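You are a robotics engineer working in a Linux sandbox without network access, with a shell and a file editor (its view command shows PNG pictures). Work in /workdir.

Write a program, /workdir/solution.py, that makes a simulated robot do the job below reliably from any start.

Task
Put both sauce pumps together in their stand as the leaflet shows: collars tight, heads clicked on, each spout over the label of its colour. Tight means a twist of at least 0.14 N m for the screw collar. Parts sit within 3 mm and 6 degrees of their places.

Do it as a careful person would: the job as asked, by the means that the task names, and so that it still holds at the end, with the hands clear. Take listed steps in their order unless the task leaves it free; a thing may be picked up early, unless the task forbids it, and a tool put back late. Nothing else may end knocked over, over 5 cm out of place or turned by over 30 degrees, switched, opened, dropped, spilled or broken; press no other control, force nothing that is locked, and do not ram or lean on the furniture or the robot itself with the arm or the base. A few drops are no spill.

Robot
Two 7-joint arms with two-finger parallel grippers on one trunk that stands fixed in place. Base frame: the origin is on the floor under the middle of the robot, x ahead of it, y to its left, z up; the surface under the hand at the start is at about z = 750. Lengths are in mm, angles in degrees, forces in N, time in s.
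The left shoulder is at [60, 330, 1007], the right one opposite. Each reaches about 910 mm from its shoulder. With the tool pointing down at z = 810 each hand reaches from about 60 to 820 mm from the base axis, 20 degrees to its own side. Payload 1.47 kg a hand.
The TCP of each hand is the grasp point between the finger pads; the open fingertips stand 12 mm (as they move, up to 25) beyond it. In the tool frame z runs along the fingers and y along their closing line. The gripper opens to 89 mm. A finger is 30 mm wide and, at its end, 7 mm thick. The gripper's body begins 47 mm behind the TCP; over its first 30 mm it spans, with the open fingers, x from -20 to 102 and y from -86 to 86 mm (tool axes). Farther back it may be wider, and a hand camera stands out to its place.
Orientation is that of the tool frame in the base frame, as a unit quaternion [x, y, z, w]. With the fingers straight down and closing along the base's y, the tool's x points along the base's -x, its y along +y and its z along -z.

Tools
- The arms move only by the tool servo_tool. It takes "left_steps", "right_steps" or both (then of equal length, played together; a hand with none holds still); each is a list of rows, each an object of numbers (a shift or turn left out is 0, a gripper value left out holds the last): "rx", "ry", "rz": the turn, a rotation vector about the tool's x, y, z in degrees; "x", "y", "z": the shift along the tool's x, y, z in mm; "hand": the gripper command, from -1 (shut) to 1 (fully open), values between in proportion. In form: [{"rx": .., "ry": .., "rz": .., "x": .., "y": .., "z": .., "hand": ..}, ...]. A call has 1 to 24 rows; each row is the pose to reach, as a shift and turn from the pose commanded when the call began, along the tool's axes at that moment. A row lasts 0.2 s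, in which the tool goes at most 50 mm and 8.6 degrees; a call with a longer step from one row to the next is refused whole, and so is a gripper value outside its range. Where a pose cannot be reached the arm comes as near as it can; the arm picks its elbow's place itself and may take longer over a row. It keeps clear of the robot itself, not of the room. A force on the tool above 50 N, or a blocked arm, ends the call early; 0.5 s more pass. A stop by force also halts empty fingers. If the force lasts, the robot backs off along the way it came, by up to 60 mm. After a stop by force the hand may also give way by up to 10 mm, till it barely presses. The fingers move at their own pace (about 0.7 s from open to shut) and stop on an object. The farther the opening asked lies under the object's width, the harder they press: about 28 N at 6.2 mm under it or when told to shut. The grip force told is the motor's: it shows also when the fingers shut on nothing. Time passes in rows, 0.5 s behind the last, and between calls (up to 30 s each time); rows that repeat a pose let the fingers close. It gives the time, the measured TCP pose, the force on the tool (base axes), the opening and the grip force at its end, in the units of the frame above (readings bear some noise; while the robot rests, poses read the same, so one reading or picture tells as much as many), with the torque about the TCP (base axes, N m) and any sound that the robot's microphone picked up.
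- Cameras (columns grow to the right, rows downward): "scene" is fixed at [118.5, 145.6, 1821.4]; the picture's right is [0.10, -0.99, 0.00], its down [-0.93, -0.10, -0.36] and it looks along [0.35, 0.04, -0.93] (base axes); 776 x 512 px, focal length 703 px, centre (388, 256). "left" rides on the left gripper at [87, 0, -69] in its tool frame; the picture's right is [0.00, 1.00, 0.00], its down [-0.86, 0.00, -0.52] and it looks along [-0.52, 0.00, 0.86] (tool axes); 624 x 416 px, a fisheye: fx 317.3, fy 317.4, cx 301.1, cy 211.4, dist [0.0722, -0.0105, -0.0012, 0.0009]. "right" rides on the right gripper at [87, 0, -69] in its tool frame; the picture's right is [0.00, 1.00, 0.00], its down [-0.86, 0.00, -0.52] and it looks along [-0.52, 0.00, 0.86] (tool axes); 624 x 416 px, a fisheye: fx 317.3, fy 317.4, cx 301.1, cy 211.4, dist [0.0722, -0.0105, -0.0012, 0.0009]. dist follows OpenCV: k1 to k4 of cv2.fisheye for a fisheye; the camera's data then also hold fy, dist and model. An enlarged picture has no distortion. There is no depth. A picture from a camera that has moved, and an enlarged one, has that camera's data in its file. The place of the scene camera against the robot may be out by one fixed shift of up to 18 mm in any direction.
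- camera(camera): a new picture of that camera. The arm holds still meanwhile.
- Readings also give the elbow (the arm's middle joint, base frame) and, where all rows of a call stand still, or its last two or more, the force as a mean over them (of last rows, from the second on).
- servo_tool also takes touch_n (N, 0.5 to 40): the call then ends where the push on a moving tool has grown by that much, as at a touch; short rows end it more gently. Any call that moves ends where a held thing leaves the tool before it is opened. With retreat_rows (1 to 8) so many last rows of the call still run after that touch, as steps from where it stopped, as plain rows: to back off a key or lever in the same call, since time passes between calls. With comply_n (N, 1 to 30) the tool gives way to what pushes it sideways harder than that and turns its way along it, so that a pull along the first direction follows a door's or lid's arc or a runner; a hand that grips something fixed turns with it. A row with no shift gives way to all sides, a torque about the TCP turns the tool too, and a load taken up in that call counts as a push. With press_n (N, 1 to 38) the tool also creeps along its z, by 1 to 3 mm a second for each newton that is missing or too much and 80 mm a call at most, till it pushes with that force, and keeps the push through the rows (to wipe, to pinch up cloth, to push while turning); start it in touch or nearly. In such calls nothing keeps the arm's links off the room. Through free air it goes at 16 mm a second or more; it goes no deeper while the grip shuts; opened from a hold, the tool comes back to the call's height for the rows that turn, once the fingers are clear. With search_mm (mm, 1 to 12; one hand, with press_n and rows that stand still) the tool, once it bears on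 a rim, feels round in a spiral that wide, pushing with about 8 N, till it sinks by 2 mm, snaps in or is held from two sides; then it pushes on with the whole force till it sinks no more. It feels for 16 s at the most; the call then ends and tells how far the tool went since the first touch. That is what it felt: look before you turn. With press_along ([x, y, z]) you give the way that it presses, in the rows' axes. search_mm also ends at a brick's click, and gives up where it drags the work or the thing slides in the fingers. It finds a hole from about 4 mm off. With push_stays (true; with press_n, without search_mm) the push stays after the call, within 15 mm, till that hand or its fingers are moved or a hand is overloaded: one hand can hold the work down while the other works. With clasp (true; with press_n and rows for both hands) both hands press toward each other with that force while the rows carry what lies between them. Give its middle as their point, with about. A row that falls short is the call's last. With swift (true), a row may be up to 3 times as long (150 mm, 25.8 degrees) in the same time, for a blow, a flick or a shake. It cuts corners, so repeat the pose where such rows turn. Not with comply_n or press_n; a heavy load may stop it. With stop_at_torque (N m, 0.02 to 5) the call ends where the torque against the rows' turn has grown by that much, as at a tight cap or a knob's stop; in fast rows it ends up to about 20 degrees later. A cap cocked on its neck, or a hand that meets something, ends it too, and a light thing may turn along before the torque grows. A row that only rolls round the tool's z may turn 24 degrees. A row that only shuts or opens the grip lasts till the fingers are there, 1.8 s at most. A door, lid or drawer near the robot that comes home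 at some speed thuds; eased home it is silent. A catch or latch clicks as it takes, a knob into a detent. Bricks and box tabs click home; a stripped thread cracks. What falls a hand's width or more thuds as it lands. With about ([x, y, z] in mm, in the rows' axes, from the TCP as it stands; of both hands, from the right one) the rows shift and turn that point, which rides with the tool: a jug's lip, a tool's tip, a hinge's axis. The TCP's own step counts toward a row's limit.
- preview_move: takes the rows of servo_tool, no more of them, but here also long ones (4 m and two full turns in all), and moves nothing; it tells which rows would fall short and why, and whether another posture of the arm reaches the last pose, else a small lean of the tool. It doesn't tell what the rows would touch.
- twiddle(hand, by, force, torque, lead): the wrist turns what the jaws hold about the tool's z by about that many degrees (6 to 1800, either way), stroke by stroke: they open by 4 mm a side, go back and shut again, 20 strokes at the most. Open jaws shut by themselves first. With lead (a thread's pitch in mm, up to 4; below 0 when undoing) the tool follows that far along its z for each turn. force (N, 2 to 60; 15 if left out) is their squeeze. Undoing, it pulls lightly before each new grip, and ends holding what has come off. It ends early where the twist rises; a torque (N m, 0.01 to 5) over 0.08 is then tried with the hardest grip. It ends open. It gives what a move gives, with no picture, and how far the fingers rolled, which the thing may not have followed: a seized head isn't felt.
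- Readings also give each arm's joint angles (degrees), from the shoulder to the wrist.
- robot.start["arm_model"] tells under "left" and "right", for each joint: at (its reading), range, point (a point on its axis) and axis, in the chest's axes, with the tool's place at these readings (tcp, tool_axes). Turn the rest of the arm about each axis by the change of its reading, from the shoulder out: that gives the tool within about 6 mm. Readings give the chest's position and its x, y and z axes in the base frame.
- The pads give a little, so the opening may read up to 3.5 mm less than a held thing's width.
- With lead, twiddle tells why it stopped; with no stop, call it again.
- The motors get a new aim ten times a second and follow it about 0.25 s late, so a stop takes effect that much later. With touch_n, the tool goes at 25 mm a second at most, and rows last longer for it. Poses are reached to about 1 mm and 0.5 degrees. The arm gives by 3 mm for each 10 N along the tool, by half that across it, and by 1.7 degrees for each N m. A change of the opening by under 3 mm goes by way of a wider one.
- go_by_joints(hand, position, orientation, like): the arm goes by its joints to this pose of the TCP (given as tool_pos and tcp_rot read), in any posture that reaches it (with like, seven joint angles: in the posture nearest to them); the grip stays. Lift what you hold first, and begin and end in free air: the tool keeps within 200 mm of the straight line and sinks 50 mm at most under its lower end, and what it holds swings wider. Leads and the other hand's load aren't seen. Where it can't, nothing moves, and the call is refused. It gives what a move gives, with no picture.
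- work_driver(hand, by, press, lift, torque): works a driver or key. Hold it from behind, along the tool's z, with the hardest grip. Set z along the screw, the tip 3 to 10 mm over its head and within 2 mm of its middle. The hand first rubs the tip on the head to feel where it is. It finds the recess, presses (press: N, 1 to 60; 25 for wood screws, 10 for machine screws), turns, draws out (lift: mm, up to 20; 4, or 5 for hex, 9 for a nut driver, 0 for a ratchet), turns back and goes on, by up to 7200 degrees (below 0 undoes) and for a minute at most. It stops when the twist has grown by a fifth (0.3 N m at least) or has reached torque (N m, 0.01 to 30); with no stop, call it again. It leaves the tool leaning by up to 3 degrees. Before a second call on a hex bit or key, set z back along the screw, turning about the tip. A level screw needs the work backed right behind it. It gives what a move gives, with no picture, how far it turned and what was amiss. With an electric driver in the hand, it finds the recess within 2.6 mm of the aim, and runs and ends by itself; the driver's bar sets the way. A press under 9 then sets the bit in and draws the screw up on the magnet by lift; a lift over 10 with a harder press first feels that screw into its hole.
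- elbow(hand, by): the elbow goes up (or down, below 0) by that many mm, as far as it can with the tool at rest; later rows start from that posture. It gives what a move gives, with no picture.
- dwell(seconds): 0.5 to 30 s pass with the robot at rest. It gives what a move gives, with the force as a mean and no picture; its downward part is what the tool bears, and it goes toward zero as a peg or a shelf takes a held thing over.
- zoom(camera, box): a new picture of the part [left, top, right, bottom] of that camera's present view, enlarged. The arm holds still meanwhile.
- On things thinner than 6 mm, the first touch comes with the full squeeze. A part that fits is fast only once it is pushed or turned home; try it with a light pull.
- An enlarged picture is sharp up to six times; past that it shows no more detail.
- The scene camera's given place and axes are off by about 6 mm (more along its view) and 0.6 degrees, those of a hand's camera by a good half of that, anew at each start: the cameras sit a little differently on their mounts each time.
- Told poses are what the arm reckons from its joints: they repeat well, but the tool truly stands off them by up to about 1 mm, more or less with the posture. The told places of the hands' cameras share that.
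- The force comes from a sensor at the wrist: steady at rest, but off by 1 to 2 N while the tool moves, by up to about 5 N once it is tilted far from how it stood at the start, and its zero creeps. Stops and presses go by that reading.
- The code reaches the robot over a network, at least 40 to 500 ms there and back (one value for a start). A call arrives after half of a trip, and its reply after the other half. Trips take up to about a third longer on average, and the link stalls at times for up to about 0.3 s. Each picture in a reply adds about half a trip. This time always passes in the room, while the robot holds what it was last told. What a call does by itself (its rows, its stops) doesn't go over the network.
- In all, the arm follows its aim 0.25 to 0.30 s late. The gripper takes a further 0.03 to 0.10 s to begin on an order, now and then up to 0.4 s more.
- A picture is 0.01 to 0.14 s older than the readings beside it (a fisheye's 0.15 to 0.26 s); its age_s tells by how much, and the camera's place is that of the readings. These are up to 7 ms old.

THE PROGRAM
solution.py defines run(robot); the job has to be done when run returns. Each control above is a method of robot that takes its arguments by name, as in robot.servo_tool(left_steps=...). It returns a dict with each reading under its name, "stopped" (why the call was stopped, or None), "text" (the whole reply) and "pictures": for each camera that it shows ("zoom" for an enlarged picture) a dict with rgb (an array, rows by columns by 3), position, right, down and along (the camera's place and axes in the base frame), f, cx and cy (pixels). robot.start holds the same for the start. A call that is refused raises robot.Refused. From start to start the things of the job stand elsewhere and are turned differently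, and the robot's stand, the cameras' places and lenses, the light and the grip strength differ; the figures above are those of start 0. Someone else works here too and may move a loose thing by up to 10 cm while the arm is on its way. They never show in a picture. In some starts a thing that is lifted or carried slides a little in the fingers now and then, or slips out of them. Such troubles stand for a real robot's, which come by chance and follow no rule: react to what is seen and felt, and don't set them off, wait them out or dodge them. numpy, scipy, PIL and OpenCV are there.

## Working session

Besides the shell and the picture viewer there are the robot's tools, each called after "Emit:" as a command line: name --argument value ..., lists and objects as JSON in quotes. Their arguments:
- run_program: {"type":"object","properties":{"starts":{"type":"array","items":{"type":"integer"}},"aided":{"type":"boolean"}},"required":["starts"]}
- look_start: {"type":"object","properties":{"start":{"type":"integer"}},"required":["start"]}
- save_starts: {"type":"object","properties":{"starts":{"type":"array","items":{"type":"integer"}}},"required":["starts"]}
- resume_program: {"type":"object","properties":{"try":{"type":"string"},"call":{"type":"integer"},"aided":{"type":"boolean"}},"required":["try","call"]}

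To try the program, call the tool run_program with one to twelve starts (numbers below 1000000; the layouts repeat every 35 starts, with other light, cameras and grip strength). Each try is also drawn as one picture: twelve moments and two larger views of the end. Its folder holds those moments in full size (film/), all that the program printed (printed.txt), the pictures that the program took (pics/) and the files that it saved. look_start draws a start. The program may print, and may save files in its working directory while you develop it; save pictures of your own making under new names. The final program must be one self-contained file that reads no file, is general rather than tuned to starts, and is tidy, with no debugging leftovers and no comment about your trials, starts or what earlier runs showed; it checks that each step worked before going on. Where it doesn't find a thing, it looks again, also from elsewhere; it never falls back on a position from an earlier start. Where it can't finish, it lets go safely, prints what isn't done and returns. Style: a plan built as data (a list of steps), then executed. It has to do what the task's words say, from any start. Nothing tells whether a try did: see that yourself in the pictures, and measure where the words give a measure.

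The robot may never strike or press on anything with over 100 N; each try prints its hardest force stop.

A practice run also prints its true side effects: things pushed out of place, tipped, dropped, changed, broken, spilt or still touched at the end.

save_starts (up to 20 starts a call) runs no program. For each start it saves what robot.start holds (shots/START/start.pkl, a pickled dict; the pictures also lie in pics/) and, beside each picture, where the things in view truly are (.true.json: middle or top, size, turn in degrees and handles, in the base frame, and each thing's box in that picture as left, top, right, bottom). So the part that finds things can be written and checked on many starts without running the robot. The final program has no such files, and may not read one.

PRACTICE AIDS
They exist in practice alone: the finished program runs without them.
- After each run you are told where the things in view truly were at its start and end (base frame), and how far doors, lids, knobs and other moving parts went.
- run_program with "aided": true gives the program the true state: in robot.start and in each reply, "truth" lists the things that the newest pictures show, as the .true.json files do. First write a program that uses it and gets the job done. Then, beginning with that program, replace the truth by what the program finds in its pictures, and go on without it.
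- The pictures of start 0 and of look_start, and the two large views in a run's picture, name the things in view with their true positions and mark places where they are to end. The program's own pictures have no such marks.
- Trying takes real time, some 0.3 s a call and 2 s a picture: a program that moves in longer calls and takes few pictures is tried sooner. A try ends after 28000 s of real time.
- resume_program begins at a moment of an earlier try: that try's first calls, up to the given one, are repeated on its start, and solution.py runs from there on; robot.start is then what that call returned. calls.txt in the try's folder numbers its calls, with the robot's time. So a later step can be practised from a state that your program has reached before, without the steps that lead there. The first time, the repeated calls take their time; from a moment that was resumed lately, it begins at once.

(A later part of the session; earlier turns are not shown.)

```bash
cd /workdir && cat src/a_geom.py src/b_kin.py src/c_shapes.py
```

```text
import functools
import itertools
import math
from dataclasses import dataclass, field

import cv2
import numpy as np
from scipy import ndimage, optimize, spatial
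from scipy.spatial.transform import Rotation

# ---------------------------------------------------------------- geometry
# Lengths are in mm and angles in degrees.  A pose is a 4 x 4 matrix.

X, Y, Z = np.eye(3)


def unit(v):
    v = np.asarray(v, float)
    return v / np.maximum(np.linalg.norm(v, axis=-1, keepdims=True), 1e-12)


def pose(turn=None, place=(0, 0, 0)):
    out = np.eye(4)
    if turn is not None:
        out[:3, :3] = turn
    out[:3, 3] = place
    return out


def shift(x=0.0, y=0.0, z=0.0):
    return pose(None, (x, y, z))


def spin(axis, degrees):
    return pose(Rotation.from_rotvec(unit(axis) * degrees, degrees=True).as_matrix())


def nudge(six):
    """The pose made of a shift and a rotation vector."""
    return pose(Rotation.from_rotvec(six[3:], degrees=True).as_matrix(), six[:3])


def inverse(frame):
    turn = frame[:3, :3].T
    return pose(turn, -turn @ frame[:3, 3])


def carry(frame, points):
    return np.asarray(points, float) @ frame[:3, :3].T + frame[:3, 3]


def moved(frame, by):
    """The pose shifted along the base's axes."""
    return shift(*by) @ frame


def turn_of(frame):
    return Rotation.from_matrix(frame[:3, :3]).as_rotvec(degrees=True)


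def angle(a, b):
    return math.degrees(math.acos(np.clip(unit(a) @ unit(b), -1, 1)))


def yaw_of(frame):
    return math.degrees(math.atan2(frame[1, 0], frame[0, 0]))


def heading(degrees):
    return np.array([math.cos(math.radians(degrees)), math.sin(math.radians(degrees)), 0.0])


def wrap(degrees, period=360.0):
    return (degrees + period / 2) % period - period / 2


def bend(source, target):
    """The least rotation that takes one direction to another."""
    axis = np.cross(unit(source), unit(target))
    if np.linalg.norm(axis) < 1e-9:
        axis = np.cross(source, X if abs(unit(source)[0]) < 0.9 else Y)
    return spin(axis, angle(source, target))


def upright(x, y, z, yaw=0.0):
    return shift(x, y, z) @ spin(Z, yaw)


def tool_pose(place, yaw, pitch=0.0):
    """Fingers down, the camera's side toward `yaw`, the fingers swung toward that side by `pitch`."""
    return upright(*place, yaw) @ spin(X, 180) @ spin(Y, pitch)


# ---------------------------------------------------------------- arm kinematics

class Chain:
    """One arm's joints, for many postures at once."""

    def __init__(self, model, chest):
        self.at = np.array(model["at"], float)
        self.low, self.high = np.array(model["range"], float).T
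        self.points = carry(chest, model["point"])
        self.axes = unit(np.array(model["axis"], float) @ chest[:3, :3].T)
        turn = Rotation.from_matrix(np.array(model["tool_axes"], float).T).as_matrix()
        self.tool = chest @ pose(turn, model["tcp"])
        self.shoulder = self.points[0]
        self.cross = np.array([np.cross(np.eye(3), a) for a in self.axes])

    def forward(self, joints):
        """The tool's poses, and each joint's place and axis."""
        turns = np.radians(np.atleast_2d(joints) - self.at)
        count = len(turns)
        turn, place = np.tile(np.eye(3), (count, 1, 1)), np.zeros((count, 3))
        points, axes = np.empty((count, 7, 3)), np.empty((count, 7, 3))
        for j, cross in enumerate(self.cross):
            points[:, j], axes[:, j] = turn @ self.points[j] + place, turn @ self.axes[j]
            sin, cos = np.sin(turns[:, j, None, None]), np.cos(turns[:, j, None, None])
            turn = turn @ (np.eye(3) + sin * cross + (1 - cos) * (cross @ cross))
            place = points[:, j] - turn @ self.points[j]
        frames = np.tile(np.eye(4), (count, 1, 1))
        frames[:, :3, :3], frames[:, :3, 3] = turn, place
        return frames @ self.tool, points, axes

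    def plain_postures(self, targets):
        """Elbow up, the arm in the upright plane through the target, the wrist rolled to suit."""
        joints = np.tile([0.0, 15, 0, 100, 0, 80, 0], (len(targets), 1))
        ahead = self.forward(joints[0])[0][0, :3, 3] - self.shoulder
        wrist = targets[:, :3, 3] - 200 * targets[:, :3, 2] - self.shoulder
        swing = np.degrees(np.arctan2(wrist[:, 1], wrist[:, 0]) - math.atan2(ahead[1], ahead[0]))
        joints[:, 0] = wrap(swing) * np.sign(self.axes[0, 2])
        tools, _, axes = self.forward(joints)
        rest = tools[:, :3, :3].transpose(0, 2, 1) @ targets[:, :3, :3]
        roll = np.degrees(np.arctan2(rest[:, 1, 0] - rest[:, 0, 1], rest[:, 0, 0] + rest[:, 1, 1]))
        joints[:, 6] = roll * np.sign(np.sum(axes[:, 6] * tools[:, :3, 2], axis=1))
        return joints

    def solve(self, targets, seeds=None, rounds=30):
        """Joint angles for the poses, and whether each is reached with room to spare."""
        targets = np.asarray(targets).reshape(-1, 4, 4)
        joints = self.plain_postures(targets) if seeds is None else np.array(seeds, float).reshape(-1, 7)
        low, high = self.low + JOINT_MARGIN, self.high - JOINT_MARGIN
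        low[3] = ELBOW_LEAST
        for k in range(rounds + 1):
            joints = np.clip(joints, low, high)
            tools, points, axes = self.forward(joints)
            miss = targets[:, :3, :3] @ tools[:, :3, :3].transpose(0, 2, 1)
            error = np.hstack([(targets[:, :3, 3] - tools[:, :3, 3]) / 300, Rotation.from_matrix(miss).as_rotvec()])
            if k == rounds:
                break
            jacobian = np.concatenate([np.cross(axes, tools[:, None, :3, 3] - points) / 300, axes], axis=2)
            freedom = np.clip(np.minimum(joints - low, high - joints) / 6, 0.02, 1)
            pull = np.zeros_like(joints)
            if k < rounds - 6:
                pull[:, 2] = -0.3 * np.radians(joints[:, 2])
                pull[:, 6] = -np.radians(joints[:, 6] - np.clip(joints[:, 6], low[6] + 10, high[6] - 10))
            weighted = jacobian * freedom[:, :, None]
            normal = jacobian.transpose(0, 2, 1) @ weighted + 2e-4 * np.eye(6)
            wanted = error - np.einsum("nji,nj->ni", jacobian, pull)
            step = pull + (weighted @ np.linalg.solve(normal, wanted[:, :, None]))[:, :, 0]
            joints = joints + np.degrees(step / np.maximum(1, np.abs(step).max(axis=1, keepdims=True) / 0.35))
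        reached = np.abs(error).max(axis=1) < 2e-3
        return joints, reached


JOINT_MARGIN = 12.0
ELBOW_LEAST = 34.0


# ---------------------------------------------------------------- shapes

class Shape:
    """A thing as convex solids, with the edges that a picture shows and spots that show its colour.

    An edge sample is a place, a direction and a radius: 0 for a sharp edge, else the outline of a tube.
    """

    SIDES = 12

    def __init__(self, step=3.0):
        self.step = step
        self.solids, self.edges = np.zeros((0, self.SIDES + 2, 4)), np.zeros((0, 7))
        self.skin, self.spots = np.zeros((0, 3)), {}

    def between(self, a, b, step=None):
        a, b = np.asarray(a, float), np.asarray(b, float)
        count = max(1, round(np.linalg.norm(b - a) / (step or self.step)))
        return a + (b - a) * ((np.arange(count) + 0.5) / count)[:, None]

    def curve(self, places, ways, radius=0.0):
        ways = np.broadcast_to(unit(ways), places.shape)
        for side in {radius, -radius}:
            self.edges = np.vstack([self.edges, np.column_stack([places, ways, np.full(len(places), side)])])
        return self

    def line(self, a, b, radius=0.0):
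        return self.curve(self.between(a, b), np.subtract(b, a), radius)

    def outline(self, xs, ys, z, corner=0.0):
        for x, y in zip(xs, ys):
            self.line((x, ys[0] + corner, z), (x, ys[1] - corner, z))
            self.line((xs[0] + corner, y, z), (xs[1] - corner, y, z))
        return self

    def ring(self, radius, z):
        spokes = circle(max(16, round(2 * math.pi * radius / self.step)))
        return self.curve(radius * spokes + z * Z, np.cross(Z, spokes))

    def solid(self, normals, points):
        planes = np.column_stack([normals, -np.sum(normals * points, axis=1)])
        self.solids = np.vstack([self.solids, np.resize(planes, (1, self.SIDES + 2, 4))])

    def block(self, xs, ys, zs, edges=True):
        low, high = np.array([xs, ys, zs], float).T
        self.solid(np.vstack([-np.eye(3), np.eye(3)]), np.repeat([low, high], 3, axis=0))
        grid = np.stack(np.meshgrid(*(np.linspace(a, b, math.ceil((b - a) / 5) + 1) for a, b in zip(low, high))), -1)
        self.skin = np.vstack([self.skin, grid[((grid == low) | (grid == high)).any(axis=-1)]])
        if edges:
            self.outline(xs, ys, zs[0]).outline(xs, ys, zs[1])
            for x, y in itertools.product(xs, ys):
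                self.line((x, y, zs[0]), (x, y, zs[1]))
        return self

    def rod(self, radius, a, b, edges=True):
        way = unit(np.subtract(b, a))
        spokes = carry(bend(Z, way), circle(self.SIDES))
        flats = a + spokes * radius * math.cos(math.pi / self.SIDES)
        self.solid(np.vstack([spokes, -way, way]), np.vstack([flats, a, b]))
        axis = np.vstack([a, self.between(a, b, 5), b])
        self.skin = np.vstack([self.skin, a, b, (axis[:, None] + radius * spokes).reshape(-1, 3)])
        return self.line(a, b, radius) if edges else self

    def post(self, radius, low, high, edges=True):
        return self.rod(radius, low * Z, high * Z, edges)

    def paint(self, colour, *places):
        self.spots[colour] = np.vstack(places)
        return self

    def middle(self):
        return (self.skin.min(axis=0) + self.skin.max(axis=0)) / 2

    def radius(self):
        return np.linalg.norm(self.skin - self.middle, axis=1).max()

    def corners(self):
        return self.skin[spatial.ConvexHull(self.skin).vertices]

    def solids_at(self, frame):
        return self.solids @ inverse(frame)


def circle(count):
    turns = np.arange(count) * 2 * math.pi / count
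    return np.column_stack([np.cos(turns), np.sin(turns), np.zeros(count)])


def sleeve(radius, *heights):
    return np.vstack([radius * circle(10) + z * Z for z in heights])


def lattice(xs, ys, zs):
    return np.array(list(itertools.product(xs, ys, zs)), float)


def hidden(points, eye, solids):
    """Which points a solid hides from the eye."""
    planes = solids.reshape(-1, 4).astype(np.float32)
    near = points.astype(np.float32) @ planes[:, :3].T + planes[:, 3] + 0.25
    far = planes[:, :3] @ eye.astype(np.float32) + planes[:, 3] + 0.25
    with np.errstate(divide="ignore", invalid="ignore"):
        crossing = near / (near - far)
    enters = np.where(near > 0, np.where(far < 0, crossing, 2), 0).reshape(len(points), *solids.shape[:2])
    leaves = np.where((near <= 0) & (far > 0), crossing, 1).reshape(enters.shape)
    return (enters.max(axis=2) < leaves.min(axis=2)).any(axis=1)


# Each part's frame has its origin in the middle of its foot, and z up as it sits in the pump.

def stand_shape():
    shape = Shape(6).block((-95, 95), (-62, -47), (0, 48), False).block((-95, 95), (47, 62), (0, 48), False)
    for xs in ((-95, -73), (-19, 19), (73, 95)):
        shape.block(xs, (-47, 47), (0, 48), False)
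    shape.outline((-95, 95), (-62, 62), 48).outline((-95, 95), (-62, 62), 0)
    for xs in ((-73, -19), (19, 73)):
        shape.outline(xs, (-47, 47), 48)
    for colour, xs in (("red", (-82, -10)), ("green", (10, 82))):
        shape.outline(xs, (-60, -50), 48).paint(colour, lattice(np.linspace(*xs, 9)[1:-1], [-55], [48]))
    return shape


def jar_shape():
    shape = Shape(5).block((-24, 24), (-44, 44), (0, 3), False)
    for side in (-1, 1):
        shape.block(sorted((23.5 * side, 26 * side)), (-43, 43), (0, 88), False)
        shape.block((-23, 23), sorted((43.5 * side, 46 * side)), (0, 88), False)
    for x, y in itertools.product((-22, 22), (-42, 42)):
        shape.line((x, y, 0), (x, y, 88), 4)
    shape.outline((-26, 26), (-46, 46), 0, 4).outline((-26, 26), (-46, 46), 88, 4)
    shape.outline((-23.5, 23.5), (-43.5, 43.5), 88, 3)
    return shape.paint("white", lattice((-26, 26), (-30, 0, 30), (50, 78)), lattice((-12, 12), (-46, 46), (50, 78)),
                       lattice((-24.8, 24.8), (-30, -10, 10, 30), [88]), lattice((-12, 12), (-44.8, 44.8), [88]))


def lid_shape():
    shape = Shape(4).block((-27, 27), (-47, 47), (6, 14)).ring(14.3, 14).ring(14.3, 6)
    for side in (-1, 1):
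        shape.block((-22.3, 22.3), sorted((18 * side, 42.4 * side)), (0, 6))
        shape.block((-20, 20), sorted((19 * side, 23.3 * side)), (14, 18.6))
    return shape.paint("black", lattice((-20, 0, 20), (-40, -30, 30, 40), (0, 14)),
                       lattice((-21, 21), (-10, 10), (6, 14)))


def barrel_shape():
    shape = Shape().post(13.4, 2.5, 88).post(11, 0, 2.5, False).block((-18, 18), (-18, 18), (88, 92))
    shape.post(13.4, 92, 106).ring(13.4, 106).ring(11.3, 106).ring(13.4, 2.5)
    return shape.paint("steel", sleeve(13.4, 15, 35, 55, 75), lattice((-15, 15), (-15, 15), [92]))


def ball_shape():
    shape = Shape().post(5, 2.5, 11.5, False).post(7, 6.5, 7.5, False).post(2, 0, 14, False)
    shape.curve(np.tile(7 * Z, (16, 1)), circle(32)[:16], 7)
    return shape.paint("blue", sleeve(6.2, 3.5, 10.5), sleeve(3.2, 0.7, 13.3))


def spring_shape():
    shape = Shape().post(9.3, 0, 62, False)
    turns = np.arange(0, 9.5, 1 / 14)
    rise = np.interp(turns, (0, 0.75, 8.75, 9.5), (0.6, 1.8, 60.2, 61.4))
    coil = np.column_stack([8.7 * np.cos(2 * math.pi * turns), 8.7 * np.sin(2 * math.pi * turns), rise])
    shape.solids = shape.solids[:0]
    return shape.curve(coil, np.gradient(coil, axis=0), 0.63).paint("steel", coil[::3])


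def plunger_shape():
    shape = Shape(2.5).post(10.15, 0, 12).post(5, 12, 68)
    shape.ring(10.15, 0).ring(10.15, 12).ring(5, 68)
    return shape.paint("white", sleeve(5, 25, 40, 55), sleeve(7.8, 12), sleeve(2, 68))


def collar_shape():
    shape = Shape(2.5).post(18.7, 0, 14).post(18.2, 14, 16, False).ring(18.7, 0).ring(18.2, 16).ring(5.5, 16)
    return shape.paint("black", sleeve(9, 16), sleeve(15, 0, 16), sleeve(18.7, 8))


def head_shape(colour):
    shape = Shape(2.5).post(14, 0, 18).post(16.25, 18, 22).ring(14, 0).ring(16.25, 18).ring(16.25, 22)
    shape.post(8, 22, 25, False).rod(4, (15, 0, 16), (49, 0, 16)).rod(4, (52, 0, 14), (59, 0, 5))
    return shape.paint(colour, sleeve(10, 0, 24), sleeve(14, 9), lattice((24, 34, 44), [0], (12, 20)),
                       lattice((24, 34, 44), (-4, 4), [16]))


def finger_tip(gap):
    """How far the fingertips stand beyond the grasp point."""
    return math.sqrt(55 ** 2 - (gap / 2 - 8.9) ** 2) - 30.04


@functools.lru_cache(maxsize=None)
def gripper_shape(gap):
    """The gripper, its camera and the wrist, in the tool's frame."""
    half, tip = gap / 2, finger_tip(gap)
    shape = Shape()
    for side in (-1, 1):
        shape.block((-15, 15), sorted((side * half, side * (half + 7))), (tip - 40, tip), False)
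        shape.block((-9, 9), sorted((side * half, side * (half + 13))), (tip - 40, tip - 9), False)
        knuckle, elbow = np.array([0, side * (half + 12), tip - 46]), (0, side * (47 + 0.75 * half), tip - 70)
        shape.rod(11, knuckle, elbow, False).rod(11, knuckle + 6 * Z, (0, side * 20, -70), False)
        shape.rod(10, elbow, (0, side * 35, -105), False)
    shape.block((-22, 30), (-52, 52), (-100, -47), False).block((-38, 38), (-52, 52), (-170, -100), False)
    shape.block((-57, -31), (-16, 16), (-118, -82), False).rod(12, (37, 0, -122), (85, 0, -92), False)
    return shape.block((74, 112), (-15, 15), (-100, -65), False).post(50, -340, -160, False)
```

```bash
cd /workdir && cat src/d_hand.py src/e_fit.py
```

```text
# ---------------------------------------------------------------- pictures and hands

TABLE = 750.0
MAT = 758.0
OPEN_GAP = 88.7
MOUNT = pose(np.array([[0, 1, 0], [-0.8559, 0, -0.5171], [-0.5171, 0, 0.8559]]).T, (86.6, 0, -69.5))


class Trouble(Exception):
    """A step did not work."""


class Lens:
    """What is known of a hand's camera beyond its told place."""

    def __init__(self, data):
        self.matrix = np.array([[data["f"], 0, data["cx"]], [0, data["fy"], data["cy"]], [0, 0, 1]])
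        self.dist = np.array(data["dist"], float)
        self.size = data["rgb"].shape[1::-1]
        self.offset = np.eye(4)

    def box(self, centre, half):
        """The fisheye's box that gives a zoom round a direction (both as tangents)."""
        corners = np.array([[[centre[0] + a * half, centre[1] + b * half] for a in (-1, 1) for b in (-0.6, 0.6)]])
        pixels = cv2.fisheye.distortPoints(corners, self.matrix, self.dist)[0]
        low = np.clip(pixels.min(axis=0), 0, np.array(self.size) - 24)
        high = np.clip(pixels.max(axis=0), low + 24, self.size)
        return [int(round(v)) for v in (*low, *high)]


class View:
    """An enlarged picture with its camera."""

    def __init__(self, data, lens, tool, gap):
        self.rgb = np.ascontiguousarray(data["rgb"])
        turn = Rotation.from_matrix(np.array([data["right"], data["down"], data["along"]]).T).as_matrix()
        self.told = pose(turn, data["position"])
        self.matrix = np.array([[data["f"], 0, data["cx"] - 0.5], [0, data["f"], data["cy"] - 0.5], [0, 0, 1]])
        self.lens, self.tool, self.gap = lens, tool, gap

    @property
    def frame(self):
        return self.told @ self.lens.offset

    @property
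    def eye(self):
        return self.frame[:3, 3]

    def shade(self):
        return cv2.GaussianBlur(np.log(self.rgb.astype(np.float32) + 12), (0, 0), 0.7)

    def own_solids(self):
        """What the camera sees of its own gripper."""
        return gripper_shape(round(self.gap)).solids_at(self.tool)[:11]

    def clear(self):
        """The pixels that the gripper leaves free."""
        height, width = self.rgb.shape[:2]
        pixels = lattice(np.arange(4, width, 8), np.arange(4, height, 8), [1])
        far = carry(self.frame, 300 * pixels @ np.linalg.inv(self.matrix).T)
        free = ~hidden(far, self.eye, self.own_solids).reshape(-1, len(range(4, height, 8))).T
        return cv2.resize(cv2.erode(free.astype(np.uint8), np.ones((5, 5))), (width, height))

    def plane_map(self, corner, z=TABLE):
        """From a 1 mm grid on a level plane to pixels."""
        grid = np.array([[1, 0, corner[0]], [0, 1, corner[1]], [0, 0, z], [0, 0, 1]])
        return self.matrix @ inverse(self.frame)[:3] @ grid

    def flatten(self, image, corner, size):
        """An image of this view, laid on the table at 1 mm a pixel."""
        return cv2.warpPerspective(image, self.plane_map(corner), size, flags=cv2.INTER_LINEAR | cv2.WARP_INVERSE_MAP)

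    def shows(self, points):
        pixels, depths = self.project(points)
        return (depths > 20) & ((pixels > 3) & (pixels < np.array(self.rgb.shape[1::-1]) - 4)).all(axis=-1)

    def project(self, points):
        """Pixels and depths of points in the base frame."""
        local = carry(inverse(self.frame), points) @ self.matrix.T
        return local[..., :2] / np.maximum(local[..., 2:], 1e-6), local[..., 2]


class Hand:
    """One arm with its gripper and camera."""

    def __init__(self, robot, side):
        start = robot.start
        self.robot, self.side, self.outward = robot, side, 1 if side == "left" else -1
        chest = pose(np.array(start["chest axes"], float).T, start["chest position"])
        self.chain = Chain(start["arm_model"][side], chest)
        self.lens = Lens(start["pictures"][side])
        self.read(start)

    def read(self, reply):
        def value(name):
            return np.array(reply[f"{self.side}_{name}"], float)

        self.pose = pose(Rotation.from_quat(value("tcp_rot")).as_matrix(), value("tool_pos"))
        self.joints, self.force, self.moment = value("joint angles"), value("contact_force"), value("moment")
        self.gap, self.squeeze = float(value("finger_gap")), float(value("grip_force"))
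        return reply

    def bearing(self, place):
        """The direction and level distance of a place from the shoulder."""
        x, y = place[:2] - self.chain.shoulder[:2]
        return math.degrees(math.atan2(y, x)), math.hypot(x, y)

    def servo(self, rows, **options):
        return self.read(self.robot.servo_tool(**{f"{self.side}_steps": rows}, **options))

    def rest(self, seconds=0.5):
        return self.read(self.robot.dwell(seconds=seconds))

    def grip(self, gap):
        return self.servo([{"hand": float(np.clip(2 * gap / OPEN_GAP - 1, -1, 1))}])

    def follow(self, path, **options):
        """Go through poses that lie a row apart."""
        for first in range(0, len(path), 24):
            steps = inverse(self.pose) @ np.array(path[first:first + 24])
            rows = [dict(zip(ROW, map(float, (*step[:3, 3], *turn_of(step))))) for step in steps]
            reply = self.servo(rows, **options)
            if reply["stopped"]:
                break
        return reply

    def glide(self, target, pace=30.0, **options):
        """Go in a straight line."""
        return self.follow(straight(self.pose, target, pace), **options)

    def arc(self, joints, pace):
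        """The poses, a row apart, on the way that turns all joints evenly."""
        frames = self.chain.forward(np.linspace(self.joints, joints, 160))[0]
        frames[:, :3, 3] += np.outer(np.linspace(1, 0, 160), self.pose[:3, 3] - frames[0, :3, 3])
        turns = Rotation.from_matrix(frames[:, :3, :3])
        effort = np.maximum(np.linalg.norm(np.diff(frames[:, :3, 3], axis=0), axis=1) / pace,
                            np.degrees((turns[:-1].inv() * turns[1:]).magnitude()) / TURN_PACE)
        marks = np.linspace(0, effort.sum(), math.ceil(effort.sum()) + 2)[1:]
        return frames[np.minimum(np.searchsorted(np.cumsum(effort), marks) + 1, 159)]

    def jump(self, target, joints):
        """Go by the joints."""
        return self.read(self.robot.go_by_joints(
            hand=self.side, position=[float(v) for v in target[:3, 3]],
            orientation=[float(v) for v in Rotation.from_matrix(target[:3, :3]).as_quat()],
            like=[float(v) for v in joints]))

    def zoom(self, centre, half):
        reply = self.robot.zoom(camera=self.side, box=self.lens.box(centre, half))
        return View(reply["pictures"]["zoom"], self.lens, self.pose, self.gap)

    def look_at(self, points, margin=0.0):
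        """An enlarged picture that takes in the points."""
        local = carry(inverse(self.pose @ MOUNT @ self.lens.offset), points).reshape(-1, 3)
        tangents = local[:, :2] / local[:, 2:]
        low, high = tangents.min(axis=0), tangents.max(axis=0)
        return self.zoom((low + high) / 2, max((high - low).max() / 2 + margin / local[:, 2].min(), 0.16))


ROW = ("x", "y", "z", "rx", "ry", "rz")
TURN_PACE = 7.0


def straight(start, target, pace):
    """The poses, a row apart, on the straight way between two."""
    step = inverse(start) @ target
    six = np.array([*step[:3, 3], *turn_of(step)])
    count = math.ceil(max(np.linalg.norm(six[:3]) / pace, np.linalg.norm(six[3:]) / TURN_PACE, 1))
    return [start @ nudge(six * k / count) for k in range(1, count + 1)]


def camera_pose(eye, yaw, pitch):
    """The tool's pose that puts the camera at the eye."""
    tool = tool_pose((0, 0, 0), yaw, pitch)
    return moved(tool, eye - (tool @ MOUNT)[:3, 3])


# ---------------------------------------------------------------- fitting shapes to pictures

def sample(image, pixels):
    """The image's values at any array of pixels."""
    flat = pixels.reshape(len(pixels), -1, 2).astype(np.float32)
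    values = cv2.remap(image, flat, None, cv2.INTER_LINEAR, borderMode=cv2.BORDER_REPLICATE)
    return values.reshape(*pixels.shape[:-1], -1)


def outline_from(shape, frame, eye, blockers, steepest=0.15):
    """The edge samples seen from the eye: their hubs, places, directions and normals."""
    hubs, ways = carry(frame, shape.edges[:, :3]), shape.edges[:, 3:6] @ frame[:3, :3].T
    across = np.cross(ways, unit(hubs - eye))
    normals = unit(across)
    places = hubs + normals * shape.edges[:, 6:]
    seen = np.linalg.norm(across, axis=1) > steepest
    solids = np.vstack([shape.solids_at(frame), blockers])
    if len(solids):
        seen &= ~hidden(places, eye, solids)
    return hubs[seen], places[seen], np.cross(unit(hubs - eye), normals)[seen], normals[seen]


def in_the_way(blockers, eye, shape, frame):
    """The solids of those other parts that may hide this shape."""
    ray = np.linspace(carry(frame, shape.middle), eye, 24)
    solids = [part.shape.solids_at(part.frame) for part in blockers
              if np.linalg.norm(ray - part.middle, axis=1).min() < shape.radius + part.shape.radius]
    return np.vstack([shape.solids[:0], *solids])


class Profiles:
    """How strongly the pictures show an edge at each distance from each of a shape's edge samples."""

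    HALF = 14

    def __init__(self, shape, frame, views, blockers, reach):
        ticks = np.arange(-self.HALF - 1, self.HALF + 2)
        rows = []
        for view in views:
            solids = np.vstack([view.own_solids, in_the_way(blockers, view.eye, shape, frame)])
            hubs, places, ways, normals = outline_from(shape, frame, view.eye, solids)
            inside = view.shows(places)
            if inside.sum() < 6:
                continue
            hubs, places, ways, normals = hubs[inside], places[inside], ways[inside], normals[inside]
            pixel = np.median(view.project(places)[1]) / view.matrix[0, 0]
            step = max(0.6 * pixel, reach / self.HALF)
            along = np.array([-1, 0, 1]) * max(1.3 * pixel, 0.5)
            grid = (places[:, None, None] + step * ticks[:, None, None] * normals[:, None, None]
                    + along[:, None] * ways[:, None, None])
            shade = sample(view.shade, view.project(grid)[0])
            slopes = shade[:, 2:] - shade[:, :-2]
            slope = np.linalg.norm(slopes.mean(axis=2), axis=-1)
            unevenness = np.linalg.norm(slopes[:, :, 0] - slopes[:, :, 2], axis=-1)
            clarity = slope ** 2 / (slope ** 2 + FAINT ** 2 + 0.5 * unevenness ** 2)
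            rows.append((hubs, normals, np.full(len(hubs), step), np.full(len(hubs), pixel), slope, clarity))
        if not rows:
            raise Trouble("it is out of sight")
        self.hubs, self.normals, self.step, self.pixel, slope, clarity = (np.concatenate(c) for c in zip(*rows))
        before, here, after = slope[:, :-2], slope[:, 1:-1], slope[:, 2:]
        peak = (here > before) & (here >= after)
        between = 0.5 * (after - before) / np.maximum(2 * here - before - after, 1e-6)
        strength = clarity[:, 1:-1] * peak
        best = np.argsort(-strength, axis=1)[:, :6]
        self.strength = np.take_along_axis(strength, best, axis=1)
        self.offset = np.take_along_axis(ticks[2:-2] + between * peak, best, axis=1) * self.step[:, None]

    def levers(self, anchor):
        """How far each sample goes along its normal for a shift or turn in the anchor's axes."""
        turn = anchor[:3, :3]
        return np.hstack([self.normals @ turn, np.radians(np.cross(self.hubs - anchor[:3, 3], self.normals)) @ turn])

    def agreement(self, moves, width):
        """For each sample moved by each of `moves`, how well it meets an edge."""
        miss = (self.offset[:, None] - moves[:, :, None]) / width[:, None, None]
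        return (self.strength[:, None] * np.exp(-0.5 * miss ** 2)).max(axis=2)

    def score(self):
        """The share of samples that lie on an edge, beyond what chance gives."""
        width = np.maximum(0.45, 0.7 * self.pixel)
        hit = self.agreement(np.zeros((len(width), 1)), width).mean()
        chance = self.agreement(self.step[:, None] * np.linspace(-11, 11, 12), width).mean()
        return (hit - chance) / (1 - chance)

    def best_guess(self, levers, slack):
        """Of many moves within the slack, the one that meets the most edges."""
        ticks = np.arange(-self.HALF, self.HALF + 1)
        table = self.agreement(self.step[:, None] * ticks, 1.6 * self.step)
        table[:, [0, -1]] = table.mean(axis=1, keepdims=True)
        tries = SCATTER * np.minimum(slack, 0.6 * self.HALF * self.step.min() / (np.abs(levers).max(axis=0) + 1e-9))
        index = np.clip(np.rint(levers @ tries.T / self.step[:, None]), -self.HALF, self.HALF).astype(int)
        return tries[np.take_along_axis(table, index + self.HALF, axis=1).sum(axis=0).argmax()]

    def settle(self, levers, move, so_far, slack, widths):
        """The move that lays the samples on the edges nearest to them."""
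        for width in widths:
            width = np.maximum(width, 0.6 * self.pixel)[:, None]
            weights = self.strength * np.exp(-0.5 * ((self.offset - (levers @ move)[:, None]) / width) ** 2)
            weights /= (weights.sum(axis=1, keepdims=True) + 0.2) * (0.5 + self.pixel[:, None]) ** 2 * 4
            normal = levers.T @ (levers * weights.sum(axis=1, keepdims=True)) + np.diag(slack ** -2.0)
            move = np.linalg.solve(normal, levers.T @ (weights * self.offset).sum(axis=1) - so_far / slack ** 2)
        return move


FAINT = 0.07
SCATTER = np.random.default_rng(0).normal(size=(900, 6)) * np.linspace(0, 1, 900)[:, None] ** 0.3


def fit(shape, guess, views, slack, blockers=(), reach=6.0, anchor=None):
    """The pose near the guess that the pictures show, and its score.

    `slack` is how far the guess may be out along and about the anchor's axes.
    """
    anchor = shift(*carry(guess, shape.middle)) if anchor is None else anchor
    slack, total, frame = np.asarray(slack, float), np.zeros(6), guess
    for span, widths in ((reach, (0.2, 0.17, 0.14, 0.12, 0.1)), (reach / 2, (0.3, 0.25, 0.2, 0.15, 0.12, 0.1)),
                         (2.0, (0.25, 0.2, 0.17, 0.15))):
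        profiles = Profiles(shape, frame, views, blockers, span)
        levers = profiles.levers(anchor @ shift(*total[:3]))
        move = profiles.best_guess(levers, slack) if frame is guess else np.zeros(6)
        total = total + profiles.settle(levers, move, total, slack, span * np.array(widths))
        frame = anchor @ nudge(total) @ inverse(anchor) @ guess
    return frame, Profiles(shape, frame, views, blockers, 4.0).score()


COLOURS = {
    "red": lambda r, g, b: r > 1.6 * np.maximum(g, b),
    "green": lambda r, g, b: g > 1.3 * np.maximum(r, b),
    "blue": lambda r, g, b: (b > 1.35 * r) & (b > 1.1 * g),
    "white": lambda r, g, b: (g > 90) & (np.abs(r - b) < 0.16 * g),
    "black": lambda r, g, b: (g < 115) & (np.abs(r - g) < 0.25 * g + 5),
    "steel": lambda r, g, b: np.abs(r - g) < 0.25 * g + 5,
}


def colour_share(shape, frame, views, blockers=()):
    """The share of the shape's spots that show their colour."""
    right = []
    for view, (colour, spots) in itertools.product(views, shape.spots.items()):
        spots = carry(frame, spots)
        solids = np.vstack([view.own_solids, shape.solids_at(frame), in_the_way(blockers, view.eye, shape, frame)])
        spots = spots[view.shows(spots) & ~hidden(spots + 0.3 * unit(view.eye - spots), view.eye, solids)]
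        if len(spots):
            right.extend(COLOURS[colour](*sample(view.rgb, view.project(spots)[0]).reshape(-1, 3).T.astype(float)))
    return np.mean(right) if right else 0.5
```

```bash
cd /workdir && cat src/f_calib.py src/g_volume.py src/h_find.py
```

```text
# ---------------------------------------------------------------- the cameras' true places

def table_grain(view, corner, size):
    """The fine pattern of the table's top in a view, and where it is clear of other things."""
    grey = view.flatten(cv2.cvtColor(view.rgb, cv2.COLOR_RGB2GRAY).astype(np.float32), corner, size)
    xs, ys = np.meshgrid(corner[0] + np.arange(size[0]) - view.eye[0], corner[1] + np.arange(size[1]) - view.eye[1])
    usable = (view.flatten(view.clear, corner, size) > 0) & (np.hypot(xs, ys) < 1.1 * (view.eye[2] - TABLE))
    smooth = cv2.GaussianBlur(grey, (0, 0), 4)
    usable &= np.abs(smooth - np.percentile(smooth[usable], 30)) < 35
    grain = (cv2.GaussianBlur(grey, (0, 0), 1.2) - smooth) / (smooth + 10)
    return grain, cv2.erode(usable.astype(np.uint8), np.ones((49, 49))) > 0


def match_patch(first, second, x, y, search, half=20):
    """How far the patch round a pixel of one image lies shifted in another, or None."""
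    wide = half + search
    likeness = cv2.matchTemplate(second[y - wide:y + wide + 1, x - wide:x + wide + 1],
                                 first[y - half:y + half + 1, x - half:x + half + 1], cv2.TM_CCOEFF_NORMED)
    _, best, _, (a, b) = cv2.minMaxLoc(likeness)
    if best < 0.6 or min(a, b) < 1 or max(a, b) >= 2 * search:
        return None
    r = likeness[b - 1:b + 2, a - 1:a + 2]
    twist = (r[0, 0] + r[2, 2] - r[0, 2] - r[2, 0]) / 4
    curvature = np.array([[r[1, 0] + r[1, 2] - 2 * best, twist], [twist, r[0, 1] + r[2, 1] - 2 * best]])
    if np.linalg.eigvalsh(curvature).max() > -0.02:
        return None
    return [a - search, b - search] - np.linalg.solve(curvature, [(r[1, 2] - r[1, 0]) / 2, (r[2, 1] - r[0, 1]) / 2])


def matching_rays(views, search):
    """Pairs of views, and in each the ray to the same spot of the table."""
    eyes = np.array([view.eye[:2] for view in views])
    corner, size = eyes.min(axis=0) - 350, tuple(int(v) + 700 for v in np.ptp(eyes, axis=0))
    grains, usable = zip(*(table_grain(view, corner, size) for view in views))
    to_ray = [np.linalg.inv(view.matrix) @ view.plane_map(corner) for view in views]
    pairs, rays = [], []
    for i, j in itertools.combinations(range(len(views)), 2):
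        for y, x in np.argwhere((usable[i] & usable[j])[40:-40:20, 40:-40:20]) * 20 + 40:
            found = match_patch(grains[i], grains[j], x, y, search)
            if found is not None:
                pairs.append((i, j))
                rays.append((to_ray[i] @ (x, y, 1), to_ray[j] @ (x + found[0], y + found[1], 1)))
    return np.array(pairs), np.array(rays)


def calibrate(views):
    """Find how the views' cameras sit on their mounts, from spots of the table that two views show."""
    lenses = list({view.lens: None for view in views})
    which = np.array([lenses.index(view.lens) for view in views])
    told = np.array([view.told for view in views])

    def misses(offsets, pairs, rays):
        frames = (told @ np.array([nudge(six) for six in offsets.reshape(-1, 6)])[which])[pairs]
        ways, eyes = np.einsum("nkij,nkj->nki", frames[..., :3, :3], rays), frames[..., :3, 3]
        spots = eyes[..., :2] + ways[..., :2] * (TABLE - eyes[..., 2:]) / ways[..., 2:]
        return np.concatenate([(spots[:, 0] - spots[:, 1]).ravel(), offsets * np.tile([0.1] * 3 + [1] * 3, len(lenses))])

    for search in (16, 4):
        pairs, rays = matching_rays(views, search)
        if len(pairs) < 30:
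            return False
        found = optimize.least_squares(misses, np.zeros(6 * len(lenses)), loss="soft_l1", f_scale=0.4, args=(pairs, rays))
        for lens, six in zip(lenses, found.x.reshape(-1, 6)):
            lens.offset = nudge(six)
    return True


# ---------------------------------------------------------------- level edges in space

class FlatEdges:
    """A view's edges as seen from straight above, at 1 mm a pixel on the table."""

    SPAN, BINS = 330, 8

    def __init__(self, view):
        self.eye = view.eye
        corner, size = view.eye[:2] - self.SPAN, (2 * self.SPAN,) * 2
        shade = view.flatten(view.shade, corner, size)
        gx, gy = cv2.Sobel(shade, -1, 1, 0, scale=0.25), cv2.Sobel(shade, -1, 0, 1, scale=0.25)
        cos2, sin2 = (cv2.GaussianBlur(part.sum(axis=2), (0, 0), 0.7) for part in (gx * gx - gy * gy, 2 * gx * gy))
        power, normal = np.hypot(cos2, sin2), np.arctan2(sin2, cos2) / 2
        xs, ys = np.meshgrid(*(np.arange(n, dtype=np.float32) for n in size))
        seen = cv2.erode(view.flatten(view.clear, corner, size), np.ones((7, 7)))
        seen &= np.hypot(xs - self.SPAN, ys - self.SPAN) < min(self.SPAN - 2, 1.1 * (view.eye[2] - TABLE))
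        strength = seen * power / (power + (2 * FAINT) ** 2)
        for side in (-1, 1):
            strength *= power >= cv2.remap(power, xs + side * np.cos(normal), ys + side * np.sin(normal), cv2.INTER_LINEAR)
        way = (normal / math.pi + 0.5) * self.BINS
        planes = [(255 * strength * np.clip(1.67 - 1.25 * np.abs(wrap(way - k, self.BINS)), 0, 1)).astype(np.uint8)
                  for k in range(self.BINS)]
        planes = [cv2.GaussianBlur(cv2.dilate(plane, np.ones((3, 3))), (0, 0), 0.8) for plane in planes]
        self.planes = np.dstack(planes[:4]), np.dstack(planes[4:]), 255 * seen
        strong = strength > 0.4
        self.spots = np.column_stack([xs[strong], ys[strong]]) - self.SPAN
        self.ways = np.rint(way[strong]).astype(int) % self.BINS

    def scale(self, z):
        """How much larger than on the table things look at this height."""
        return (self.eye[2] - TABLE) / (self.eye[2] - z)


class Volume:
    """For each cell over the table and each level direction, how well the views agree on an edge there."""

    CELL, LAYER, RIM = 2.0, 4.0, 64
    LEVELS = TABLE + LAYER * np.arange(52)

    def __init__(self, views, low, high):
        self.low = np.asarray(low, float)
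        self.size = tuple(int(v) for v in (high - self.low) / self.CELL)
        self.flats = [FlatEdges(view) for view in views]
        self.edges = np.zeros((len(self.LEVELS), FlatEdges.BINS, *self.size[::-1]), np.uint8)
        for k, z in enumerate(self.LEVELS):
            total = np.zeros((*self.size[::-1], FlatEdges.BINS + 1), np.uint16)
            for flat in self.flats:
                self.add(total, flat, z)
            self.edges[k] = (total[..., :-1] / np.maximum(total[..., -1:] / np.float32(255), 3)).transpose(2, 0, 1)
        self.pooled = np.pad(self.edges[:36], ((0, 0), (0, 0), (self.RIM,) * 2, (self.RIM,) * 2))
        inner = self.pooled[..., self.RIM:-self.RIM, self.RIM:-self.RIM]
        np.maximum(inner, self.edges[1:37], out=inner)
        np.maximum(inner[1:], self.edges[:35], out=inner[1:])

    def add(self, total, flat, z):
        scale = flat.scale(z)
        first, last = (np.clip((flat.eye[:2] + side * flat.SPAN / scale - self.low) / self.CELL, 0, self.size).astype(int)
                       for side in (-1, 1))
        if (last > first).all():
            origin = flat.SPAN + scale * (self.low + first * self.CELL - flat.eye[:2])
            to_flat = np.column_stack([scale * self.CELL * np.eye(2), origin])
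            total[first[1]:last[1], first[0]:last[0]] += np.dstack([
                cv2.warpAffine(plane, to_flat, tuple(last - first), flags=cv2.INTER_LINEAR | cv2.WARP_INVERSE_MAP)
                for plane in flat.planes])

    def search(self, shape, frames, count):
        """The best places for a shape in any of these poses over the origin."""
        width, height = self.size
        best, winner = np.full((height, width), -1, np.float32), np.zeros((height, width), np.int16)
        for number, frame in enumerate(frames):
            _, places, ways, _ = outline_from(shape, frame, 1e5 * Z, shape.solids[:0], steepest=0.75)
            cells = np.unique(np.rint(np.column_stack([
                np.clip((places[:, 2] - TABLE) / self.LAYER, 0, len(self.pooled) - 1),
                np.arctan2(ways[:, 1], ways[:, 0]) / math.pi * FlatEdges.BINS,
                places[:, :2] / self.CELL + self.RIM])).astype(int), axis=0)
            cells = cells[np.random.default_rng(0).permutation(len(cells))[:80]]
            total = np.zeros((height, width), np.uint16)
            for layer, way, x, y in cells:
                total += self.pooled[layer, way % FlatEdges.BINS, y:y + height, x:x + width]
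            score = total.astype(np.float32)
            score = (score - cv2.blur(score, (15, 15))) / (255 * len(cells))
            winner[score > best] = number
            best = np.maximum(best, score)
        peaks = np.argwhere(best == cv2.dilate(best, np.ones((7, 7))))
        peaks = peaks[np.argsort(-best[tuple(peaks.T)])[:count]]
        return [shift(*(self.low + self.CELL * np.array([x, y]))) @ frames[winner[y, x]] for y, x in peaks]

    def cloud(self):
        """The points above the mats at which several views place an edge, and at no other height."""
        votes = []
        layers = np.arange(len(self.LEVELS))
        for flat in self.flats:
            places = flat.eye[:2] + flat.spots[:, None] / flat.scale(self.LEVELS)[:, None]
            x, y = np.clip(np.rint((places - self.low) / self.CELL).astype(int), 0, np.array(self.size) - 1).T
            support = self.edges[layers[:, None], flat.ways, y, x].T.astype(int)
            best = support.argmax(axis=1)
            rival = np.where(np.abs(layers - best[:, None]) > 4, support, 0).max(axis=1)
            sure = (support.max(axis=1) > np.maximum(90, rival + 15)) & (best > 3)
            points = np.column_stack([places[sure, best[sure]], self.LEVELS[best[sure]]])
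            votes.append(np.unique(np.rint(points / self.LAYER), axis=0))
        cells, count = np.unique(np.vstack(votes), axis=0, return_counts=True)
        points = cells[count >= 2] * self.LAYER
        company = spatial.KDTree(points).query_ball_point(points, 9, return_length=True)
        return points[company >= 5]


# ---------------------------------------------------------------- the kinds of parts

def turns(axis, *degrees):
    return [spin(axis, value) for value in degrees]


ALL_ROUND = tuple(range(0, 360, 15))


@dataclass(eq=False)
class Hold:
    """A place to grip: the fingers close across the frame's z axis, at its origin."""

    frame: np.ndarray
    width: float
    depths: tuple  # how far the fingertips may reach past that place, the best first
    sides: tuple = ALL_ROUND  # the directions that the camera's side may face
    cost: float = 0.0


@dataclass(eq=False)
class Kind:
    name: str
    shape: Shape
    period: float  # the turn about its axis after which it fits as before
    clear: float  # the score from which a fit is believed
    holds: list
    likely: list  # groups of ways in which it may rest
    unlikely: list
    halfway: list = field(default_factory=list)  # ways to lay it down on the way from upside down to upright
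    twins: list = field(default_factory=list)  # moves after which it looks nearly the same
    reversals: list = field(default_factory=list)  # turns about its middle that change nothing for the job
    count: int = 2

    def symmetries(self):
        flips = [shift(*self.shape.middle) @ turn @ shift(*-self.shape.middle) for turn in self.reversals]
        return np.array([turn @ flip for turn in turns(Z, *np.arange(0, 360, self.period)) for flip in LEVEL + flips])

    def resting(self, turn):
        """Its pose in this turn, with its middle over the origin and its lowest point on it."""
        frame = turn @ shift(*-self.shape.middle)
        return moved(frame, -carry(frame, self.shape.corners)[:, 2].min() * Z)

    def guesses(self, rests):
        """Its poses on the table in these ways of resting, all round."""
        frames = []
        for frame in map(self.resting, rests):
            step = max(3.0, 290 / np.linalg.norm(carry(frame, self.shape.corners)[:, :2], axis=1).max())
            period = self.period if abs(frame[2, 2]) > 0.999 else 360
            frames += [upright(0, 0, (TABLE + MAT) / 2, yaw) @ frame for yaw in np.arange(0, period, step)]
        return frames


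LEVEL, OVERTURNED = [np.eye(4)], turns(X, 180)
LEANING = [turns(Y, 15, 30), turns(Y, 45, 60, 75), turns(Y, 105, 120)]
ACROSS = (90, 270)
KINDS = {kind.name: kind for kind in (
    Kind("stand", stand_shape(), 180, 0.3, [], [LEVEL], [], twins=turns(Z, 180), count=1),
    Kind("jar", jar_shape(), 180, 0.2,
         [Hold(shift(z=76), 52, (9,), ACROSS), Hold(shift(z=14), 52, (9,), ACROSS, 0.5),
          *(Hold(shift(0, y, 60), 52, (9,), ACROSS, 0.5) for y in (-32, 32)),
          *(Hold(shift(0, y, 80), 2.5, (5, 2), (0, 180), 3) for y in (-44.75, 44.75))],
         [LEVEL + turns(X, 7) + turns(Y, 11)], [turns(X, 90), turns(Y, 90), OVERTURNED], turns(X, 90, -90)),
    Kind("lid", lid_shape(), 180, 0.22,
         [Hold(shift(z=10), 54, (5, 2, 0), ACROSS), *(Hold(shift(0, y, 10), 54, (5, 2), ACROSS, 0.7) for y in (-30, 30))],
         [LEVEL + turns(X, 8) + turns(Y, 13)], [OVERTURNED, turns(X, 20, 35, 90), turns(Y, 25, 40)], turns(X, 90, -90)),
    Kind("barrel", barrel_shape(), 90, 0.23,
         [Hold(shift(z=100), 26.8, (5.5, 2)), Hold(shift(z=62), 26.8, (8, 4), cost=0.5), Hold(shift(z=20), 26.8, (8,), cost=1)],
         [LEVEL, turns(Y, 87)], LEANING + [OVERTURNED], turns(Y, 87), turns(Z, 30, 30)),
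    Kind("ball", ball_shape(), 15, 0.3, [Hold(shift(z=7), 14, (5, 3))], [LEVEL], [],
         reversals=turns(Y, -45, -30, -15, 15, 30, 45)),
    Kind("spring", spring_shape(), 15, 0.1,
         [Hold(shift(z=z), 18.6, (7, 4), cost=cost) for z, cost in ((54, 0), (44, 0.3), (8, 0), (18, 0.3))],
         [turns(Z, 0, 90, 180, 270), turns(Y, 90)], LEANING[:2], [], turns(Z, 120, 120) + [shift(z=7.3), shift(z=-7.3)],
         OVERTURNED),
    Kind("plunger", plunger_shape(), 15, 0.3,
         [Hold(shift(z=60), 10, (8, 4)), Hold(shift(z=45), 10, (7, 4, 2), cost=0.3), Hold(shift(z=6), 20.3, (4,), cost=1)],
         [LEVEL, turns(Y, 92)], LEANING + [OVERTURNED], turns(Y, 92)),
    Kind("collar", collar_shape(), 15, 0.27, [Hold(shift(z=9), 37.2, (5, 2))],
         [LEVEL + turns(Y, 17)], [OVERTURNED, turns(Y, 40, 65, 90)], turns(Y, 90)),
    *(Kind(f"{colour} head", head_shape(colour), 360, 0.25,
           [Hold(shift(z=20), 32.7, (10, 6)), Hold(shift(35, 0, 16) @ spin(Y, 90), 8, (4, 2), cost=2)],
           [LEVEL, turns(X, -80, 80)], [OVERTURNED, turns(X, -40, 40)], turns(X, -80, 80), count=1)
      for colour in ("red", "green")))}


# ---------------------------------------------------------------- finding them

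@dataclass(eq=False)
class Part:
    kind: Kind
    frame: np.ndarray
    belief: float = 1.0  # from 1 up it is taken as seen

    @property
    def shape(self):
        return self.kind.shape

    @property
    def middle(self):
        return carry(self.frame, self.shape.middle)

    @property
    def skin(self):
        return carry(self.frame, self.shape.skin)

    @property
    def corners(self):
        return carry(self.frame, self.shape.corners)

    @property
    def tilt(self):
        return min(angle((self.frame @ turn)[:3, 2], Z) for turn in LEVEL + self.kind.reversals)

    def overlaps(self, other):
        if np.linalg.norm(self.middle - other.middle) > self.shape.radius + other.shape.radius:
            return False
        small, large = sorted((self.skin, other.skin), key=len)
        return np.mean(spatial.KDTree(large).query(small)[0] < 4) > 0.4


def views_of(place, views):
    """The nearest views that show a place."""
    showing = [view for view in views if view.shows(place) and not hidden(place[None], view.eye, view.own_solids)[0]]
    return sorted(showing, key=lambda view: np.linalg.norm(view.eye - place))[:5]


def examine(kind, guess, views, slack, blockers=(), reach=6.0, anchor=None):
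    """The part that the views show near a guess."""
    try:
        frame, score = fit(kind.shape, guess, views, slack, blockers, reach, anchor)
    except Trouble:
        return Part(kind, guess, 0.0)
    return Part(kind, frame, score / kind.clear * min(1, colour_share(kind.shape, frame, views, blockers) / 0.55))


def identify(kind, guess, views, blockers=()):
    """As `examine`, from a rough guess, and with the look-alike poses tried too."""
    slack = (2, 2, 4, 5, 5, 5)
    best = examine(kind, guess, views, slack, blockers)
    for twin in kind.twins:
        guess = (best.frame if best.belief > 1.2 else guess) @ twin
        best = max(best, examine(kind, guess, views, slack, blockers), key=lambda part: part.belief)
    return best


def detect(volume, views, wanted, known):
    """Find as many of each kind as `wanted` says, beside the known parts."""
    found, wanted = [], dict(wanted)
    for ways in ("likely", "unlikely"):
        candidates = []
        for kind in (kind for kind in wanted if wanted[kind] > 0):
            for rests in getattr(kind, ways):
                guesses = [Part(kind, frame) for frame in volume.search(kind.shape, kind.guesses(rests), 16)]
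                guesses = [(guess, views_of(guess.middle, views)) for guess in guesses
                           if not any(guess.overlaps(part) for part in known + found)]
                guesses = [(guess, near) for guess, near in guesses if len(near) > 1 and max(
                    colour_share(kind.shape, guess.frame @ twin, near) for twin in LEVEL + kind.twins[:1]) > 0.25]
                candidates += [identify(kind, guess.frame, near, known + found) for guess, near in guesses[:wanted[kind] + 2]]
        for part in sorted(candidates, key=lambda part: -part.belief):
            on_table = TABLE - 5 < part.corners[:, 2].min()
            if part.belief >= 1 and on_table and wanted[part.kind] > 0 and not any(map(part.overlaps, known + found)):
                found.append(part)
                wanted[part.kind] -= 1
    return found
```

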